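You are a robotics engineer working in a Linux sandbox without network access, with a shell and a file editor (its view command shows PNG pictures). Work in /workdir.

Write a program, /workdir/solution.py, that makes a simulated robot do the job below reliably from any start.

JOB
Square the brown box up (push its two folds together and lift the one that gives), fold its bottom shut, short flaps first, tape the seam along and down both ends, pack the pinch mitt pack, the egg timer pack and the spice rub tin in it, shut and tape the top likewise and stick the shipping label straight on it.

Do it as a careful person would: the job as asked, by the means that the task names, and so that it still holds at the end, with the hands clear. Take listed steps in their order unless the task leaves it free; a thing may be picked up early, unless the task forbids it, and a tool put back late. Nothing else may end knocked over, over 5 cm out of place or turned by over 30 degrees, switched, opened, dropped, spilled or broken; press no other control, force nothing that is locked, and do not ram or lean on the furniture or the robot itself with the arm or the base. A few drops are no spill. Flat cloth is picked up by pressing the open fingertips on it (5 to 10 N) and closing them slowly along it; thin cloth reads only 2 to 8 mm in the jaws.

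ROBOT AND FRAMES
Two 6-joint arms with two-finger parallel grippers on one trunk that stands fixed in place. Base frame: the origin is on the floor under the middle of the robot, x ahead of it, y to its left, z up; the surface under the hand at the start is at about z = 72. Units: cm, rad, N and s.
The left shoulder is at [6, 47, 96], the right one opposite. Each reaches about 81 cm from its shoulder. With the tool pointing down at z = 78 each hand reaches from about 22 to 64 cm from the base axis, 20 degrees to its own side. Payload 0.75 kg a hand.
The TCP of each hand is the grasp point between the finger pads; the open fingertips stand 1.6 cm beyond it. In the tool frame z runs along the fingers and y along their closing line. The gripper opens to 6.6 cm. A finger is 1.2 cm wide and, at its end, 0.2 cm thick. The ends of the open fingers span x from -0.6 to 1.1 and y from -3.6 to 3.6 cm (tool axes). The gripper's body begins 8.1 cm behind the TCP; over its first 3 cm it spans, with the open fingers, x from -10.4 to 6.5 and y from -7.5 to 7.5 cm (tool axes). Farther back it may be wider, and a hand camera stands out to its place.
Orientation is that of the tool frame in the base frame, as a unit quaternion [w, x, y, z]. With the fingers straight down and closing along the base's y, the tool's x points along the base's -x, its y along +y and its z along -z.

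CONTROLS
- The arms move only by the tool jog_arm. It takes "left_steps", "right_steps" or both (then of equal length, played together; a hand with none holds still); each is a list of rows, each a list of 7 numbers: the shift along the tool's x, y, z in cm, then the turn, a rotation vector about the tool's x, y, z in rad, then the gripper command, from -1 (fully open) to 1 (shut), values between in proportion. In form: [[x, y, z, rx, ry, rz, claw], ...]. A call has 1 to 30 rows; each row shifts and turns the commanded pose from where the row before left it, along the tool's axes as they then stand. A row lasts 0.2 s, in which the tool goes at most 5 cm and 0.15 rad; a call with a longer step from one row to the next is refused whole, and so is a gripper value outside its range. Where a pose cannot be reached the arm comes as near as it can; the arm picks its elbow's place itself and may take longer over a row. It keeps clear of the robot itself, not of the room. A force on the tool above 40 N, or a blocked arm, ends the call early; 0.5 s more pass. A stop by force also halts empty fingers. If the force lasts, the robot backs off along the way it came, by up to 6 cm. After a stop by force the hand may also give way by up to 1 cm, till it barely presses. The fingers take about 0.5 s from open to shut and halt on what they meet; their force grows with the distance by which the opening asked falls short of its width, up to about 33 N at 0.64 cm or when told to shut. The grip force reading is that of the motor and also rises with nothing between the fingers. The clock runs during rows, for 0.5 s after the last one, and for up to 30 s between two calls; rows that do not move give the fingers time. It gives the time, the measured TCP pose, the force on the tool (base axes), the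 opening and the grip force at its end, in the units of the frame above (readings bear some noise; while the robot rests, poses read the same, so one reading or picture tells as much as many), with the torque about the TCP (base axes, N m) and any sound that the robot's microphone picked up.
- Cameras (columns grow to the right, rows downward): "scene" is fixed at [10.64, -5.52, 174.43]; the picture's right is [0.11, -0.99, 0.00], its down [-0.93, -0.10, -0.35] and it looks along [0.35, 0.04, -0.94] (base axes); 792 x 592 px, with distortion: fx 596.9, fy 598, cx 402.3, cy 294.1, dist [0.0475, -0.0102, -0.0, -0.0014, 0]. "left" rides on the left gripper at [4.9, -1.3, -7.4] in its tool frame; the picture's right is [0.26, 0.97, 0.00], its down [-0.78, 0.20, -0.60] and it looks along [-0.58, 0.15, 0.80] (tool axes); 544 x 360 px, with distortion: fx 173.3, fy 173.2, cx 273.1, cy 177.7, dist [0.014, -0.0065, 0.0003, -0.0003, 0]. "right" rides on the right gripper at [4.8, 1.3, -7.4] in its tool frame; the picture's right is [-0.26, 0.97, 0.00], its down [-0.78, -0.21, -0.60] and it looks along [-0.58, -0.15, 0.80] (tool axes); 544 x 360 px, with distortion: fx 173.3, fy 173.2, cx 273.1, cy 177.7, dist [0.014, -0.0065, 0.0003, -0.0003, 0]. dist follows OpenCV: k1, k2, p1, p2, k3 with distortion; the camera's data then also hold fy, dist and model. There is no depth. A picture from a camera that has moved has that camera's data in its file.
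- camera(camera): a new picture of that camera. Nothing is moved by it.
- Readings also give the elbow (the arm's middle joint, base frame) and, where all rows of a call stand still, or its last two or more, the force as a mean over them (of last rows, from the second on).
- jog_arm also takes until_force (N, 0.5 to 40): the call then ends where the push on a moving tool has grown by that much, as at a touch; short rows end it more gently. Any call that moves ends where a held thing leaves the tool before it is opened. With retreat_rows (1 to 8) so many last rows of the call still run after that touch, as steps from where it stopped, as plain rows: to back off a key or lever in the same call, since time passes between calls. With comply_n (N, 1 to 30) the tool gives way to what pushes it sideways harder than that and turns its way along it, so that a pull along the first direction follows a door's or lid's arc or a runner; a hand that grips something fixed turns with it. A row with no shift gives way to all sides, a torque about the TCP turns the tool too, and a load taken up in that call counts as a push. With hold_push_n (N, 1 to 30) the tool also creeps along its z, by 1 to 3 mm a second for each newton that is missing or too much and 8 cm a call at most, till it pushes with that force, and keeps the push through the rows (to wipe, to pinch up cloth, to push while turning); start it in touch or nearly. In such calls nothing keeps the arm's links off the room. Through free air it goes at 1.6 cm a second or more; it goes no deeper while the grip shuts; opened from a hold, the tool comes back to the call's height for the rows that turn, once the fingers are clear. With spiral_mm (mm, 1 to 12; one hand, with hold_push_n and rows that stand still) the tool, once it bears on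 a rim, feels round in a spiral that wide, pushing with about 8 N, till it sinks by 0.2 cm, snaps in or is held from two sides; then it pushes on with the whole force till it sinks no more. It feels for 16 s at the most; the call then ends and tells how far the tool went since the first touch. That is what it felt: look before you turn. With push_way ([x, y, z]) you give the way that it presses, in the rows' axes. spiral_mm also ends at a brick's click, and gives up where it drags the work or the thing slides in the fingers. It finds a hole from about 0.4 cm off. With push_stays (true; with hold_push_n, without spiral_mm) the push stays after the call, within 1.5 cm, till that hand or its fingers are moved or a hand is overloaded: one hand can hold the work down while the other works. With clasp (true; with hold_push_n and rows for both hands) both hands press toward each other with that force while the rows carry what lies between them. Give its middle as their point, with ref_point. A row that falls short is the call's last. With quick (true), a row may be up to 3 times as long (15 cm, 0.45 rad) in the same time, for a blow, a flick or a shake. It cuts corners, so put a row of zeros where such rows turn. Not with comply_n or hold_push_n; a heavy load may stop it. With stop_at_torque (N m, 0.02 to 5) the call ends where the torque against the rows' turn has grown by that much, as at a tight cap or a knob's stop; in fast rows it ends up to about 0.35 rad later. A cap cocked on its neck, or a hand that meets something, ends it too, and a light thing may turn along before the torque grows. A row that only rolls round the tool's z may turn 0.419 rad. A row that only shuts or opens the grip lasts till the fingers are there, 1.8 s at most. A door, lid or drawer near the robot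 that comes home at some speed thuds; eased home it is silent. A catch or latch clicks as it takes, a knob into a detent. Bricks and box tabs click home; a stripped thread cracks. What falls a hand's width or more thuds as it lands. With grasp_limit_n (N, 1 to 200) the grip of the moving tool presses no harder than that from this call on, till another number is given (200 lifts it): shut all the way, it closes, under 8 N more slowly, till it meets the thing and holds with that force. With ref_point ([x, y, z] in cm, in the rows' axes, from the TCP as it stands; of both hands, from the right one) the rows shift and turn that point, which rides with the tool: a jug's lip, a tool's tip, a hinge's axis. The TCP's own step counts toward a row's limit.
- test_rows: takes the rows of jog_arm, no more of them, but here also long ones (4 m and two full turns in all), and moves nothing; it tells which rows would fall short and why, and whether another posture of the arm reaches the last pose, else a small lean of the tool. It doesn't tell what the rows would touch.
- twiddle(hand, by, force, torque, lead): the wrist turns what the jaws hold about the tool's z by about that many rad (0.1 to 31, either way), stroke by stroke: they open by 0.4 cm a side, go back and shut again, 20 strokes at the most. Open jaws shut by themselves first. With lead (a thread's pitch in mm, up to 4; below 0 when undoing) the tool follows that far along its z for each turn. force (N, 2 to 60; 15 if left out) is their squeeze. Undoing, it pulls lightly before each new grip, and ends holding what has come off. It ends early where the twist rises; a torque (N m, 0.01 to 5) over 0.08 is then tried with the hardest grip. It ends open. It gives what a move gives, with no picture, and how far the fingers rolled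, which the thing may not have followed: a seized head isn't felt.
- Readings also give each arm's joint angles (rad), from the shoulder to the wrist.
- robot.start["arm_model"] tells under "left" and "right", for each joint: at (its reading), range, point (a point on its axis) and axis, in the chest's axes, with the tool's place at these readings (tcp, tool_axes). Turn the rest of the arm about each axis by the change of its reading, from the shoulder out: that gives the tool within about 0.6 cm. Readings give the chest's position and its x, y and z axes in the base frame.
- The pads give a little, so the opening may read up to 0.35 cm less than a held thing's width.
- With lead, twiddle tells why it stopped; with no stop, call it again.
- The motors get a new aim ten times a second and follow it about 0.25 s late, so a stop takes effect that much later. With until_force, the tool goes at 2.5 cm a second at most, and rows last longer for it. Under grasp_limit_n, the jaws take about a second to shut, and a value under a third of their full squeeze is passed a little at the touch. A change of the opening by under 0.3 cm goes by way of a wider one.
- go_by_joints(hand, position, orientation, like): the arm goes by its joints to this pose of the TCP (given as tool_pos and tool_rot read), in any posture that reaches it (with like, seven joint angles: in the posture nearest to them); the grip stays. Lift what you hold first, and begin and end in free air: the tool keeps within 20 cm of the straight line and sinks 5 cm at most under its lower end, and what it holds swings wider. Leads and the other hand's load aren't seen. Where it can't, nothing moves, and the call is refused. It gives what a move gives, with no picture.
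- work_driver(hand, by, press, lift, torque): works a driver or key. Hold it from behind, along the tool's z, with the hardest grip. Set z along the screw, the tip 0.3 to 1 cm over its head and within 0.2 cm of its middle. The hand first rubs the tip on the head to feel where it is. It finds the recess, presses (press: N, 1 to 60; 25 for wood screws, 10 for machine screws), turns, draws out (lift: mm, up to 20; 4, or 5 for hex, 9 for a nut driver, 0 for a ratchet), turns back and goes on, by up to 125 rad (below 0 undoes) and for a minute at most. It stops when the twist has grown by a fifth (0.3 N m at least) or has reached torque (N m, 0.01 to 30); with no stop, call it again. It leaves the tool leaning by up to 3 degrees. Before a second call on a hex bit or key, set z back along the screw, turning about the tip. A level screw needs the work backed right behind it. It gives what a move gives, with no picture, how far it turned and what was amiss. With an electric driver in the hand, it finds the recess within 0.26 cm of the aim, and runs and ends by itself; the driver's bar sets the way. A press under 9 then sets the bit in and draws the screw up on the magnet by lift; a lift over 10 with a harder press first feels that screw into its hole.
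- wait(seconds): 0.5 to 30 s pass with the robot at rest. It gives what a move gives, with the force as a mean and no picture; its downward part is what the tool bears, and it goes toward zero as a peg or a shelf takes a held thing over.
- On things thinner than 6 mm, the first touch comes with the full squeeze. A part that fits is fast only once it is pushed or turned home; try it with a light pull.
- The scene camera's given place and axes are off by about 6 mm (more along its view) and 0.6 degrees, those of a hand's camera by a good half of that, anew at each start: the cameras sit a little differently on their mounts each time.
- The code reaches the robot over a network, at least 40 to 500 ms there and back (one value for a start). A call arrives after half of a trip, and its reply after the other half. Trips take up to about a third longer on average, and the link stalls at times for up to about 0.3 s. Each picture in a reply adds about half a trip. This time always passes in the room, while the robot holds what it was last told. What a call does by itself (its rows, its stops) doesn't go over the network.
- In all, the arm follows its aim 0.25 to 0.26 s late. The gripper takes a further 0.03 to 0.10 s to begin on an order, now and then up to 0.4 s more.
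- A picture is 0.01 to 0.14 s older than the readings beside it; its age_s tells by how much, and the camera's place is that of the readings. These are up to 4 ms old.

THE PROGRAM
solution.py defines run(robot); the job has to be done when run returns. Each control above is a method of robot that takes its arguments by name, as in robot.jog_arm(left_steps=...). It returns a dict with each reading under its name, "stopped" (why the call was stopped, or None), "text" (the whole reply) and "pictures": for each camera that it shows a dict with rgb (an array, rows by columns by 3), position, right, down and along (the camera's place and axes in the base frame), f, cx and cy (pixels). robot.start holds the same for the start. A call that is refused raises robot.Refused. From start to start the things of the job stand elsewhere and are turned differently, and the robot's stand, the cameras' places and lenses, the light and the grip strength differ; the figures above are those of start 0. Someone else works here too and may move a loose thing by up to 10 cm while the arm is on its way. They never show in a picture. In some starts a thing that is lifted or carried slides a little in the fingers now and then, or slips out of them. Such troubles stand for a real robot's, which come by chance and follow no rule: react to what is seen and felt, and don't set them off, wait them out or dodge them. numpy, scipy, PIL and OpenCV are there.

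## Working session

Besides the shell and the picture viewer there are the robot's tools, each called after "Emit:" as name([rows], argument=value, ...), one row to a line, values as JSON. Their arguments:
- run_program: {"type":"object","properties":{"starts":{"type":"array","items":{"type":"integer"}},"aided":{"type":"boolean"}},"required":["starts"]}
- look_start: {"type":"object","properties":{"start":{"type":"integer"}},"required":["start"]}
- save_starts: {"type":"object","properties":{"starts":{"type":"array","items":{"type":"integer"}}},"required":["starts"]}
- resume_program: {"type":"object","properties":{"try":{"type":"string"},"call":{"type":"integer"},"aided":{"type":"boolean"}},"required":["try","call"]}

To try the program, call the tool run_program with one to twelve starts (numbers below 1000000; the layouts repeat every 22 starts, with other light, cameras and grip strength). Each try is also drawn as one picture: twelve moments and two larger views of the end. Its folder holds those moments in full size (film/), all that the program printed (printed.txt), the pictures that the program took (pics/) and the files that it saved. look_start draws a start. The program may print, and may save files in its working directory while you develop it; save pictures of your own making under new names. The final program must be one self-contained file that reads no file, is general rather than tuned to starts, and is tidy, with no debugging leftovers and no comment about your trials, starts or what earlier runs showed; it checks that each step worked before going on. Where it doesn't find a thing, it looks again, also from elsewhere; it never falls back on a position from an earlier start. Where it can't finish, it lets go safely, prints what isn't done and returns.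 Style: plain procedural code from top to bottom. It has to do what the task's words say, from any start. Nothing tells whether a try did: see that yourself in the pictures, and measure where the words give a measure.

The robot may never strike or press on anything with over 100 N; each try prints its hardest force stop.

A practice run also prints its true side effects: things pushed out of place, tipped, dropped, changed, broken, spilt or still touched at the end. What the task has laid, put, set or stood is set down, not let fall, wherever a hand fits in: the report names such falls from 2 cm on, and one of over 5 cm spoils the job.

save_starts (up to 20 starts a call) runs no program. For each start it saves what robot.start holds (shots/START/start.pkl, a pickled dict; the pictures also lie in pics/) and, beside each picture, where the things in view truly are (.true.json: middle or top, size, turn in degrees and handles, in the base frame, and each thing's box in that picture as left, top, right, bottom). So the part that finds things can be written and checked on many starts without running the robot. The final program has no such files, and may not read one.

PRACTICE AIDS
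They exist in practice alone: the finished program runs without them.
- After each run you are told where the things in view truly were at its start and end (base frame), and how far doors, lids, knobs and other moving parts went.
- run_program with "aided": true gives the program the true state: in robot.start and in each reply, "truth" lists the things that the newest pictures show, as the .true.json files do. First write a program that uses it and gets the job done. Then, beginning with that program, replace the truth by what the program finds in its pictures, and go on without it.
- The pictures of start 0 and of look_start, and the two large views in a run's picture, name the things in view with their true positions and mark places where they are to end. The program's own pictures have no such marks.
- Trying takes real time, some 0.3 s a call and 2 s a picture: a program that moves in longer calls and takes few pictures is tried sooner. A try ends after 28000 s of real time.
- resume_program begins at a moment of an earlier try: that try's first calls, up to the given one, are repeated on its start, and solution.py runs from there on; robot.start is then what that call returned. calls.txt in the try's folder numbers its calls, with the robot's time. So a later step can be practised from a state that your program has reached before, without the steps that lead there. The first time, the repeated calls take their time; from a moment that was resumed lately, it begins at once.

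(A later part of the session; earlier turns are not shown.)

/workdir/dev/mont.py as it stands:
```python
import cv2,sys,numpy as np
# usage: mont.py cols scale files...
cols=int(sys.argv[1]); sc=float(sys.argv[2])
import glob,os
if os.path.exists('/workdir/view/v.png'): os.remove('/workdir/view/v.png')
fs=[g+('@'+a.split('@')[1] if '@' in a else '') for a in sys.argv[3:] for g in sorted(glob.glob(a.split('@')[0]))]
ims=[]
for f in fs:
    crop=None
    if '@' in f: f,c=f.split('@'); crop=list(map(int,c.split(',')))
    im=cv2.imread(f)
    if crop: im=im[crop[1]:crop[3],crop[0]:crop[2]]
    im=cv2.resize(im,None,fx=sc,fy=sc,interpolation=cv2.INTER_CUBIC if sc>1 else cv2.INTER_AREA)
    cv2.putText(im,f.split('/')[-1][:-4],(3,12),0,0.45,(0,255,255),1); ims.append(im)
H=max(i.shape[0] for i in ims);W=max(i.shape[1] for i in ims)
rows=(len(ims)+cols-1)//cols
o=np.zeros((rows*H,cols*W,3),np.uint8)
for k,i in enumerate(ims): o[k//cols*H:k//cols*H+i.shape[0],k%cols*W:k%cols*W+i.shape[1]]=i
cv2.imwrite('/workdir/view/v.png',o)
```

Emit:
resume_program(try="051_start3", call=182)

```text
start 3: the program ran to its end; ended at 457 s after 15 calls; force stops 0; side effects: parcel back bottom is still touched; parcel front bottom is still touched; parcel gun is still touched; picture: runs/052_start3/film.png
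truly, at the start (base frame, cm): brown box middle [39.9, -10.8, 72.2], turned -73.0 degrees; pinch mitt pack middle [47.4, 15.0, 74.4], turned 37.0 degrees; brown box inside top [35.6, -12.2, 80.3], turned -73.0 degrees; egg timer pack middle [41.5, 21.8, 74.2], turned 41.0 degrees; spice rub tin middle [35.5, 28.8, 74.4], turned 41.0 degrees; shipping label middle [66.6, 18.4, 79.5], turned -83.0 degrees; brown box left bottom flap middle [30.3, -9.6, 72.8], turned to 0.0 degrees (shut 90.0, open 0.0); prize tray middle [41.5, 21.8, 72.4], turned 41.0 degrees; brown box left wall middle [38.7, -7.0, 72.8], turned to 2.0 degrees (shut 90.0, open 0.0); brown box front bottom flap middle [31.2, -13.6, 72.2], turned to 0.0 degrees (shut 90.0, open 0.0); brown box left top flap middle [47.0, -4.4, 72.8], turned to 0.0 degrees (shut 90.0, open 0.0); brown box front top flap middle [48.6, -8.1, 72.2], turned to 0.0 degrees (shut 90.0, open 0.0); brown box back bottom flap middle [35.9, -28.8, 73.1], turned to 0.0 degrees (shut 90.0, open 0.0); brown box back wall middle [44.7, -26.1, 73.1], turned to 178.0 degrees (shut 90.0, open 0.0); brown box back top flap middle [53.4, -23.4, 73.1], turned to 0.0 degrees (shut 90.0, open 0.0); brown box right bottom flap middle [37.5, -32.5, 72.5], turned to -0.0 degrees (shut 90.0, open 0.0)
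truly, at the end (base frame, cm): brown box middle [37.0, -19.8, 85.1], turned -4.0 degrees; brown box inside top [37.6, -11.7, 89.6], turned -4.0 degrees; spice rub tin middle [35.2, 30.6, 74.4], turned 42.0 degrees; shipping label middle [66.6, 18.4, 79.5], turned -83.0 degrees; brown box left bottom flap middle [29.8, -11.3, 89.7], turned to 91.8 degrees (shut 90.0, open 0.0); brown box front bottom flap middle [37.3, -15.8, 90.2], turned to 90.3 degrees (shut 90.0, open 0.0); brown box left wall middle [25.7, -10.8, 85.1], turned to 87.6 degrees (shut 90.0, open 0.0); brown box back bottom flap middle [38.5, -7.6, 90.2], turned to 90.3 degrees (shut 90.0, open 0.0); red tape gun middle [59.9, -14.2, 103.5], turned -6.0 degrees; brown box back wall middle [38.8, -3.5, 85.1], turned to 92.4 degrees (shut 90.0, open 0.0); brown box right bottom flap middle [46.0, -12.1, 89.7], turned to 91.9 degrees (shut 90.0, open 0.0); brown box left top flap middle [25.8, -10.8, 76.4], turned to 1.1 degrees (shut 90.0, open 0.0); brown box front top flap middle [37.0, -19.8, 76.0], turned to 0.3 degrees (shut 90.0, open 0.0); brown box right wall middle [50.1, -12.5, 85.1], turned to 87.6 degrees (shut 90.0, open 0.0); brown box right top flap middle [50.1, -12.6, 76.4], turned to -0.0 degrees (shut 90.0, open 0.0); box leaflet middle [81.6, -13.6, 85.3], turned -82.0 degrees
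truly, parts that move: brown box left bottom flap turns from 90 (shut) to 0 (open) degrees: 0 at the start, 0 to 91.9 on the way, 91.8 at the end; brown box left wall turns from 90 (shut) to 0 (open) degrees: 2 at the start, 2 to 87.6 on the way, 87.6 at the end; brown box front bottom flap turns from 90 (shut) to 0 (open) degrees: 0 at the start, 0 to 90.3 on the way, 90.3 at the end; brown box left top flap turns from 90 (shut) to 0 (open) degrees: 0 at the start, 0 to 1.1 on the way, 1.1 at the end; brown box front top flap turns from 90 (shut) to 0 (open) degrees: 0 at the start, 0 to 0.8 on the way, 0.3 at the end; brown box back bottom flap turns from 90 (shut) to 0 (open) degrees: 0 at the start, 0 to 90.3 on the way, 90.3 at the end; brown box back wall turns from 90 (shut) to 0 (open) degrees: 178 at the start, 92.4 to 178 on the way, 92.4 at the end; brown box back top flap turns from 90 (shut) to 0 (open) degrees: 0 at the start, 0 to 0 on the way, 0 at the end
```

```bash
cd /workdir; dev/L 150 | grep -v '^#'; R=$(ls -d runs/* | tail -1); python3 dev/mont.py 5 2.0 $(ls $R/*_scene.png | sed 's/$/@410,200,540,340/')
```

```text
runs/052_start3
(-13.6, -4, 5, 1.5)  [183] roller a -13.59 z -4.06 y -0.11 F [15.  5. -9.] T [ 0.35 -0.25  0.25] 1.46
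(-18, -3, 5)  [184] roller a -17.94 z -2.90 y -0.08 F [-21.  -7.  -5.] T [ 0.22  0.14 -0.4 ] 1.46
(-13.6, -4, 5, 3)  [186] roller a -13.45 z -4.29 y -0.09 F [21.  6. -8.] T [-0.08 -0.59  0.09] 1.46
(-18, -3, 5)  [187] roller a -18.03 z -2.84 y -0.13 F [-20.  -6.  -4.] T [ 0.26  0.09 -0.31] 1.46
(-13.6, -4, 5, 4.5)  [189] roller a -13.42 z -4.10 y -0.17 F [19.  5. -7.] T [ 0.   -0.85  0.14] 1.46
   call 190 ['heard: rip']
(-18, -3, 5)  [190] roller a -18.04 z -2.92 y -0.19 F [-22.  -7.  -5.] T [ 0.26  0.12 -0.37] 1.46
(-13.6, -4, 5, 6)  [192] roller a -13.05 z -4.06 y -0.01 F [19.  3. -6.] T [-0.06 -1.07  0.51] 1.5
(-18, -3, 5)  [193] roller a -18.07 z -2.77 y -0.07 F [-21.  -7.  -4.] T [ 0.25  0.15 -0.39] 1.47
   call 195 ['heard: rip']
(-13.6, -2, 5, 6)  [195] roller a -12.97 z -2.16 y 0.12 F [  8.  -0. -13.] T [ 0.35 -0.95  0.37] 1.5
(-18, -1, 5)  [196] roller a -18.13 z -0.72 y -0.16 F [-22.  -6.  -7.] T [ 0.31  0.14 -0.38] 1.45
```

View /workdir/view/v.png

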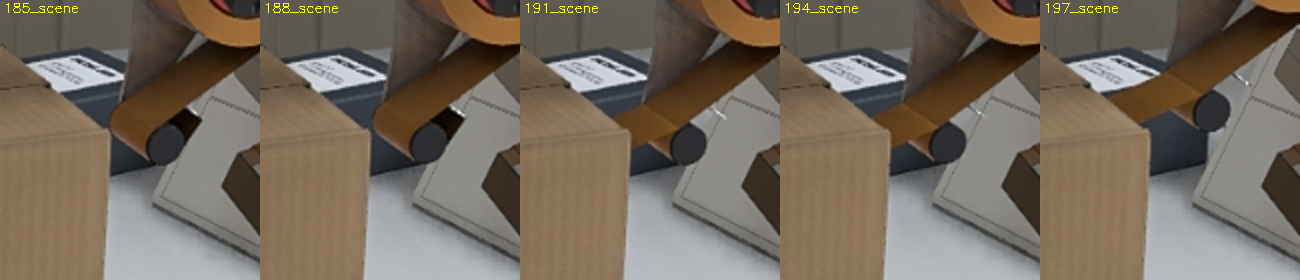

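```bash
cd /workdir; ls; ls src dev; wc -l src/*
```

```text
__pycache__
dev
pics
runs
shots
solution.py
src
start0
view
dev:
L
base0.py
base1.py
cal.pkl
e1.py
e10.py
e11.py
e12.py
e13.py
e14.py
e15.py
e16.py
e17.py
e18.py
e19.py
e2.py
e20.py
e21.py
e22.py
e23.py
e24.py
e25.py
e26.py
e27.py
e28.py
e3.py
e4.py
e5.py
e6.py
e7.py
e8.py
e9.py
gunlib.py
harness.py
kin.py
lay.py
load.py
mk.sh
mont.py
plot.py
t10.py
t11.py
t12.py
t13.py
t14.py
t15.py
t16.py
t17.py
t18.py
t19.py
t2.py
t20.py
t21.py
t3.py
t4.py
t5.py
t6.py
t7.py
t8.py
t9.py
t_kin.py
tab.py
tapehead.py
vis0.py
x.py

src:
10_geo.py
20_move.py
25_plan.py
30_see.py
40_flat.py
45_survey.py
55_box.py
60_gun.py
  152 src/10_geo.py
  238 src/20_move.py
  141 src/25_plan.py
  158 src/30_see.py
   88 src/40_flat.py
   33 src/45_survey.py
  113 src/55_box.py
   84 src/60_gun.py
 1007 total
```

```bash
cd /workdir; cat src/10_geo.py src/20_move.py
```

```text
import cv2
import numpy as np
from scipy.optimize import least_squares
from scipy.spatial.transform import Rotation

HANDS = ('left', 'right')
TABLE = 72.0
UP = np.array([0.0, 0.0, 1.0])
S = {}  # the robot, its last readings, where each hand is aimed, and what has been measured


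class Trouble(Exception):
    """A step that could not be done."""


# ---------------------------------------------------------------- geometry

def V(*values):
    return np.array(values, float)


def unit(v):
    v = np.asarray(v, float)
    return v / np.linalg.norm(v)


def cosd(degrees):
    return np.cos(np.radians(degrees))


def sind(degrees):
    return np.sin(np.radians(degrees))


def wrap(angle):
    return (angle + np.pi) % (2 * np.pi) - np.pi


def rot(vector):
    return cv2.Rodrigues(np.asarray(vector, float))[0]


def rotvec(R):
    return Rotation.from_matrix(R).as_rotvec()


def turn(axis, degrees):
    return rot(unit(axis) * np.radians(degrees))


def rz(a):
    c, s = np.cos(a), np.sin(a)
    return np.array([[c, -s, 0], [s, c, 0], [0, 0, 1]])


def ry(a):
    c, s = np.cos(a), np.sin(a)
    return np.array([[c, 0, s], [0, 1, 0], [-s, 0, c]])


def frame(z, y):
    """Tool axes with the fingers along z, closing as nearly as can be along y."""
    z = unit(z)
    y = unit(y - z * np.dot(y, z))
    return np.column_stack([np.cross(y, z), y, z])


def leaning(toward, degrees):
    """The direction straight down, tilted toward a level direction."""
    return -UP * cosd(degrees) + unit(toward) * sind(degrees)


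def at_tip(point, R, y=0.0):
    """The tool pose that puts the fingertips (or the one at this tool y) at a point."""
    return point - R @ V(0.25, y, 1.6), R


def shifted(tool, by):
    return tool[0] + by, tool[1]


# ---------------------------------------------------------------- arm kinematics

SIDE = {'left': -1.0, 'right': 1.0}
UPPER, FORE, HAND, CRANK = 30.59, 30.0, 19.97, 0.1974
Q_LOW = V(-3.0, -1.75, 0.15, -3.0, -1.78, -3.0)
Q_HIGH = V(3.0, 1.18, 3.0, 3.0, 2.14, 3.0)
STIFFNESS = V(60, 280, 320, 80, 300, 9)  # N m per rad


def shoulder(hand):
    return V(6, -47 * SIDE[hand], 96)


def arm_points(hand, q):
    """Elbow, wrist, TCP and tool axes at these joint angles."""
    s = SIDE[hand]
    waist = rz(s * q[0])
    elbow = shoulder(hand) + waist @ ry(q[1] + CRANK)[:, 2] * UPPER
    forearm = waist @ ry(q[1] + q[2])
    wrist = elbow + forearm[:, 2] * FORE
    R = forearm @ rz(s * q[3]) @ ry(q[4]) @ rz(s * q[5])
    return elbow, wrist, wrist + R[:, 2] * HAND, R


def forward(hand, q):
    return arm_points(hand, q)[2:]


def postures(hand, p, R):
    """Both elbow-up sets of joint angles for a tool pose; none if it is out of reach."""
    s = SIDE[hand]
    w = p - R[:, 2] * HAND - shoulder(hand)
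    d = np.linalg.norm(w)
    if not 5 < d < UPPER + FORE - 0.02:
        return []
    heading, lean = np.arctan2(w[1], w[0]), np.arctan2(np.hypot(w[0], w[1]), w[2])
    a = np.arccos((UPPER ** 2 + d * d - FORE ** 2) / (2 * UPPER * d))
    b = np.arccos((FORE ** 2 + d * d - UPPER ** 2) / (2 * FORE * d))
    M = (rz(heading) @ ry(lean + b)).T @ R
    bend = np.arccos(np.clip(M[2, 2], -1, 1))
    u, v = np.arctan2(M[1, 2], M[0, 2]), np.arctan2(M[2, 1], -M[2, 0])
    return [V(s * heading, lean - a - CRANK, a + b + CRANK, s * wrap(u + flip), sign * bend, s * wrap(v + flip))
            for flip, sign in ((0, 1), (np.pi, -1))]


def nearest_posture(hand, p, R, near):
    found = [near + wrap(q - near) for q in postures(hand, p, R)]
    return min(found, key=lambda q: np.abs(q - near).sum()) if found else None


def allowed(q, margin=0.0):
    return q is not None and bool((q > Q_LOW + margin).all() and (q < Q_HIGH - margin).all())


def true_pose(hand, q, error=None):
    """Where the tool really is at these joint readings. The error: joint offsets, shift, turn, camera mount."""
    error = S['error'][hand] if error is None else error
    p, R = forward(hand, q + error[:6])
    return p + error[6:9], rot(error[9:12]) @ R


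def joints_for(hand, tool, near=None):
    """The joint readings that really put the tool at a pose: those next to near, or else all allowed ones."""
    error = S['error'][hand]
    p, R = tool[0] - error[6:9], rot(-error[9:12]) @ tool[1]
    if near is None:
        return [q - error[:6] for q in postures(hand, p, R) if allowed(q - error[:6])]
    q = nearest_posture(hand, p, R, near + error[:6])
    return None if q is None else q - error[:6]


# ---------------------------------------------------------------- motion

def begin(robot):
    S.update(robot=robot, reading=robot.start, grip={}, aim={}, sent={}, held={}, weight={},
             drift={hand: np.zeros(6) for hand in HANDS}, bias={hand: np.zeros(6) for hand in HANDS},
             error={hand: np.zeros(18) for hand in HANDS},
             room={'table': [block((60, 0, TABLE - 10), (200, 300, 20))], 'bench': [block((0, 0, 73), (39, 130, 21))],
                   'leaflet': [block((76, -20, 85), (30, 70, 28))]})
    for hand in HANDS:
        take_stock(hand)
        S['grip'][hand] = 6.6


def read_pose(hand):
    w, x, y, z = S['reading'][hand + '_tool_rot']
    return V(*S['reading'][hand + '_tool_pos']), Rotation.from_quat([x, y, z, w]).as_matrix()


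def joints(hand):
    """The measured joint angles, refined by the finer reading of the tool's pose."""
    q = np.delete(S['reading'][hand + '_joint angles'], 2)
    fine = nearest_posture(hand, *read_pose(hand), q)
    return fine if fine is not None and np.abs(fine - q).max() < 0.03 else q


def pose(hand):
    return true_pose(hand, joints(hand))


def aim(hand):
    return true_pose(hand, S['aim'][hand])


def tip(hand, y=0.0):
    p, R = pose(hand)
    return p + R @ V(0.25, y, 1.6)


def gap(hand):
    return S['reading'][hand + '_finger_gap']


def force(hand):
    return V(*S['reading'].get(hand + '_mean force', S['reading'][hand + '_ft_force']))


def between(a, b, share):
    return a[0] + (b[0] - a[0]) * share, a[1] @ rot(rotvec(a[1].T @ b[1]) * share)


def follow(hand, tools, q):
    """Joint angles along a run of tool poses, or None where the arm cannot keep to it."""
    path = []
    for tool in tools:
        new = joints_for(hand, tool, q)
        if not allowed(new) or np.abs(new - q).max() > 0.9:
            return None
        path.append(new)
        q = new
    return path


def straight(start, ways, step, twist):
    """Rows along straight lines through each hand's waypoints; the hands pass their waypoints together."""
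    rows, last = {hand: [] for hand in ways}, dict(start)
    for i in range(max(len(way) for way in ways.values())):
        goal = {hand: way[min(i, len(way) - 1)] for hand, way in ways.items()}
        n = max(max(np.linalg.norm(goal[h][0] - last[h][0]) / step,
                    np.linalg.norm(rotvec(last[h][1].T @ goal[h][1])) / twist) for h in ways)
        n = max(1, int(np.ceil(n - 1e-6)))
        for hand in ways:
            rows[hand] += [between(last[hand], goal[hand], k / n) for k in range(1, n + 1)]
        last = goal
    return rows


def give(hand, q, point, push):
    """How far the joints give way when a point (in tool axes) pushes with this force."""
    def place(q):
        p, R = forward(hand, q)
        return p + R @ point

    return V(*[(place(q + 1e-3 * e) - place(q)) @ push for e in np.eye(6)]) * 10 / STIFFNESS


def pressing(hand, tool, point, push):
    """The pose to aim at so that the tool rests at a pose while a point of it pushes with this force."""
    q = joints_for(hand, tool, S['aim'][hand])
    if q is None:
        raise Trouble('a place is out of the %s hand\'s reach' % hand)
    return true_pose(hand, q + give(hand, q, tool[1].T @ (point - tool[0]), push))


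def order_for(hand, q, drift):
    """The pose to command so that the soft joints come to rest at q, against their weight and friction."""
    def energy(q):
        elbow, wrist, p = arm_points(hand, q)[:3]
        return (0.43 * elbow[2] + 0.24 * wrist[2] + 0.26 * p[2]) / 30

    sag = V(0, 1, 0.88, 1, 1, 0) * V(*[energy(q) - energy(q + 1e-3 * e) for e in np.eye(6)]) / 1e-3
    friction = V(0.1, 0.14 + 0.62 * abs(sag[1]), 0.38, 0.15, 0.16, 0.12)
    load = give(hand, q, *S['weight'][hand]) if hand in S['weight'] else 0
    return forward(hand, q + S['bias'][hand] + load + np.radians(friction * drift - sag))


def take_stock(hand):
    """Takes the hand, which must touch nothing, to be aimed where it is."""
    S['aim'][hand], S['bias'][hand] = joints(hand), np.zeros(6)
    S['sent'][hand] = order_for(hand, S['aim'][hand], S['drift'][hand])


def orders_along(hand, path):
    """The poses to command along a joint path, and the way that each joint last moved."""
    orders, last, drift = [], S['aim'][hand], S['drift'][hand]
    for q in path:
        drift = np.clip(drift + (q - last) / 0.002, -1, 1)
        orders.append((order_for(hand, q, drift), drift))
        last = q
    return orders


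def play(paths, rest=1, **options):
    """Runs joint paths as rows of jog_arm. Returns why it stopped early, or None."""
    count = max(len(path) for path in paths.values()) + rest
    paths = {hand: list(path) + [path[-1]] * (count - len(path)) for hand, path in paths.items()}
    orders = {hand: orders_along(hand, path) for hand, path in paths.items()}
    plan, last = [], S['sent']
    for i in range(count):
        goal = {hand: orders[hand][i][0] for hand in paths}
        parts = straight(last, {hand: [goal[hand]] for hand in paths}, 4.95, 0.149)
        plan += [(i, dict(zip(parts, part))) for part in zip(*parts.values())]
        last = goal
    size = int(np.ceil(len(plan) / np.ceil(len(plan) / 30)))
    for first in range(0, len(plan), size):
        part, rows = plan[first:first + size], {}
        lines = {hand: [S['sent'][hand]] + [goal[hand] for _, goal in part] for hand in paths}
        for hand, line in lines.items():
            claw = float(np.clip(1 - S['grip'][hand] / 3.3, -1, 1))
            rows[hand + '_steps'] = [[*map(float, R0.T @ (p - p0)), *map(float, rotvec(R0.T @ R)), claw]
                                     for (p0, R0), (p, R) in zip(line, line[1:])]
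        S['reading'] = S['robot'].jog_arm(**rows, **options)
        stopped = S['reading']['stopped']
        if 'out of reach' in S['reading']['text']:
            stopped = stopped or 'fell short'
        for hand, line in lines.items():
            if stopped:
                S['drift'][hand] = np.zeros(6)
                take_stock(hand)
            else:
                S['sent'][hand], S['drift'][hand] = line[-1], orders[hand][part[-1][0]][1]
                S['aim'][hand] = nearest_posture(hand, *forward(hand, paths[hand][part[-1][0]]), joints(hand))
        if stopped:
            return stopped
    return None


def move(left=None, right=None, step=3.0, twist=0.12, grips=None, rest=1, **options):
    """Moves one hand or both along straight lines to a tool pose, or through a list of them."""
    S['grip'].update(grips or {})
    ways = {hand: way if isinstance(way, list) else [way]
            for hand, way in (('left', left), ('right', right)) if way is not None}
    for hand in grips or {}:
        ways.setdefault(hand, [aim(hand)])
    rows = straight({hand: aim(hand) for hand in ways}, ways, step, twist)
    paths = {hand: follow(hand, rows[hand], S['aim'][hand]) for hand in ways}
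    for hand in ways:
        if paths[hand] is None:
            raise Trouble('the %s hand cannot follow its way' % hand)
    return play(paths, rest, **options)


def set_grip(hand, opening, rest=3, **options):
    S['grip'][hand] = opening
    return play({hand: [S['aim'][hand]]}, rest, **options)


def joint_line(hand, start, goal):
    """Evenly spaced joint angles from start to goal, no row longer than jog_arm takes."""
    fine = [forward(hand, start + (goal - start) * k / 12) for k in range(13)]
    need = max(max(np.linalg.norm(b[0] - a[0]) / 4.2, np.linalg.norm(rotvec(a[1].T @ b[1])) / 0.135)
               for a, b in zip(fine, fine[1:]))
    n = int(max(12 * need, np.abs(goal - start).max() / 0.2)) + 1
    return [start + (goal - start) * k / n for k in range(1, n + 1)]


def run_joints(hand, path):
    """Runs one hand's joint path; a stretch where the wrist is nearly straight is left to go_by_joints."""
    bends = np.abs([q[4] for q in path])
    straight_wrist = np.flatnonzero(bends < 0.3)
    if not len(straight_wrist):
        return play({hand: path})
    first = straight_wrist[0]
    last = min([i for i in range(first, len(path)) if bends[i] >= 0.3] + [len(path) - 1])
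    stopped = play({hand: path[:first] or [S['aim'][hand]]}, rest=0)
    if stopped:
        return stopped
    (p, R), drift = orders_along(hand, path[first:last + 1])[-1]
    S['reading'] = S['robot'].go_by_joints(hand=hand, position=p.tolist(), like=np.insert(path[last], 2, 0).tolist(),
                                           orientation=np.roll(Rotation.from_matrix(R).as_quat(), 1).tolist())
    S['aim'][hand], S['sent'][hand], S['drift'][hand] = path[last], (p, R), drift
    if S['reading']['stopped']:
        take_stock(hand)
        return S['reading']['stopped']
    return run_joints(hand, path[last + 1:]) if path[last + 1:] else None


def settle(*hands, within=0.2, tries=2):
    """Takes up what is left of the lag of hands that touch nothing."""
    goals = {hand: aim(hand) for hand in hands}
    for _ in range(tries):
        off = [hand for hand, (p, R) in goals.items()
               if np.linalg.norm(p - pose(hand)[0]) > within or np.linalg.norm(rotvec(R @ pose(hand)[1].T)) > 0.015]
        for hand in off:
            take_stock(hand)
        if not off or move(**{hand: goals[hand] for hand in off}, step=1.5):
            return


def bear_up(*hands, gain=0.8, reach=3.3):
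    """Commands each hand farther on by what its load has held it back, up to a reach that limits the force."""
    for hand in hands:
        q = S['aim'][hand]
        bias = S['bias'][hand] + gain * (q - joints(hand))
        arm = np.linalg.norm((aim(hand)[0] - shoulder(hand))[:2])
        most = V(reach / arm, 0.0, 0.0, 0.02, 0.0, 0.02)
        S['bias'][hand] = np.clip(bias, -most, most)


def relax(*hands):
    for hand in hands:
        S['bias'][hand] = np.zeros(6)


def touch(hand, by, newtons=6.0, step=0.4):
    """Shifts a hand slowly until it meets something. Tells whether it did."""
    return move(**{hand: shifted(aim(hand), by)}, step=step, until_force=newtons) is not None
```

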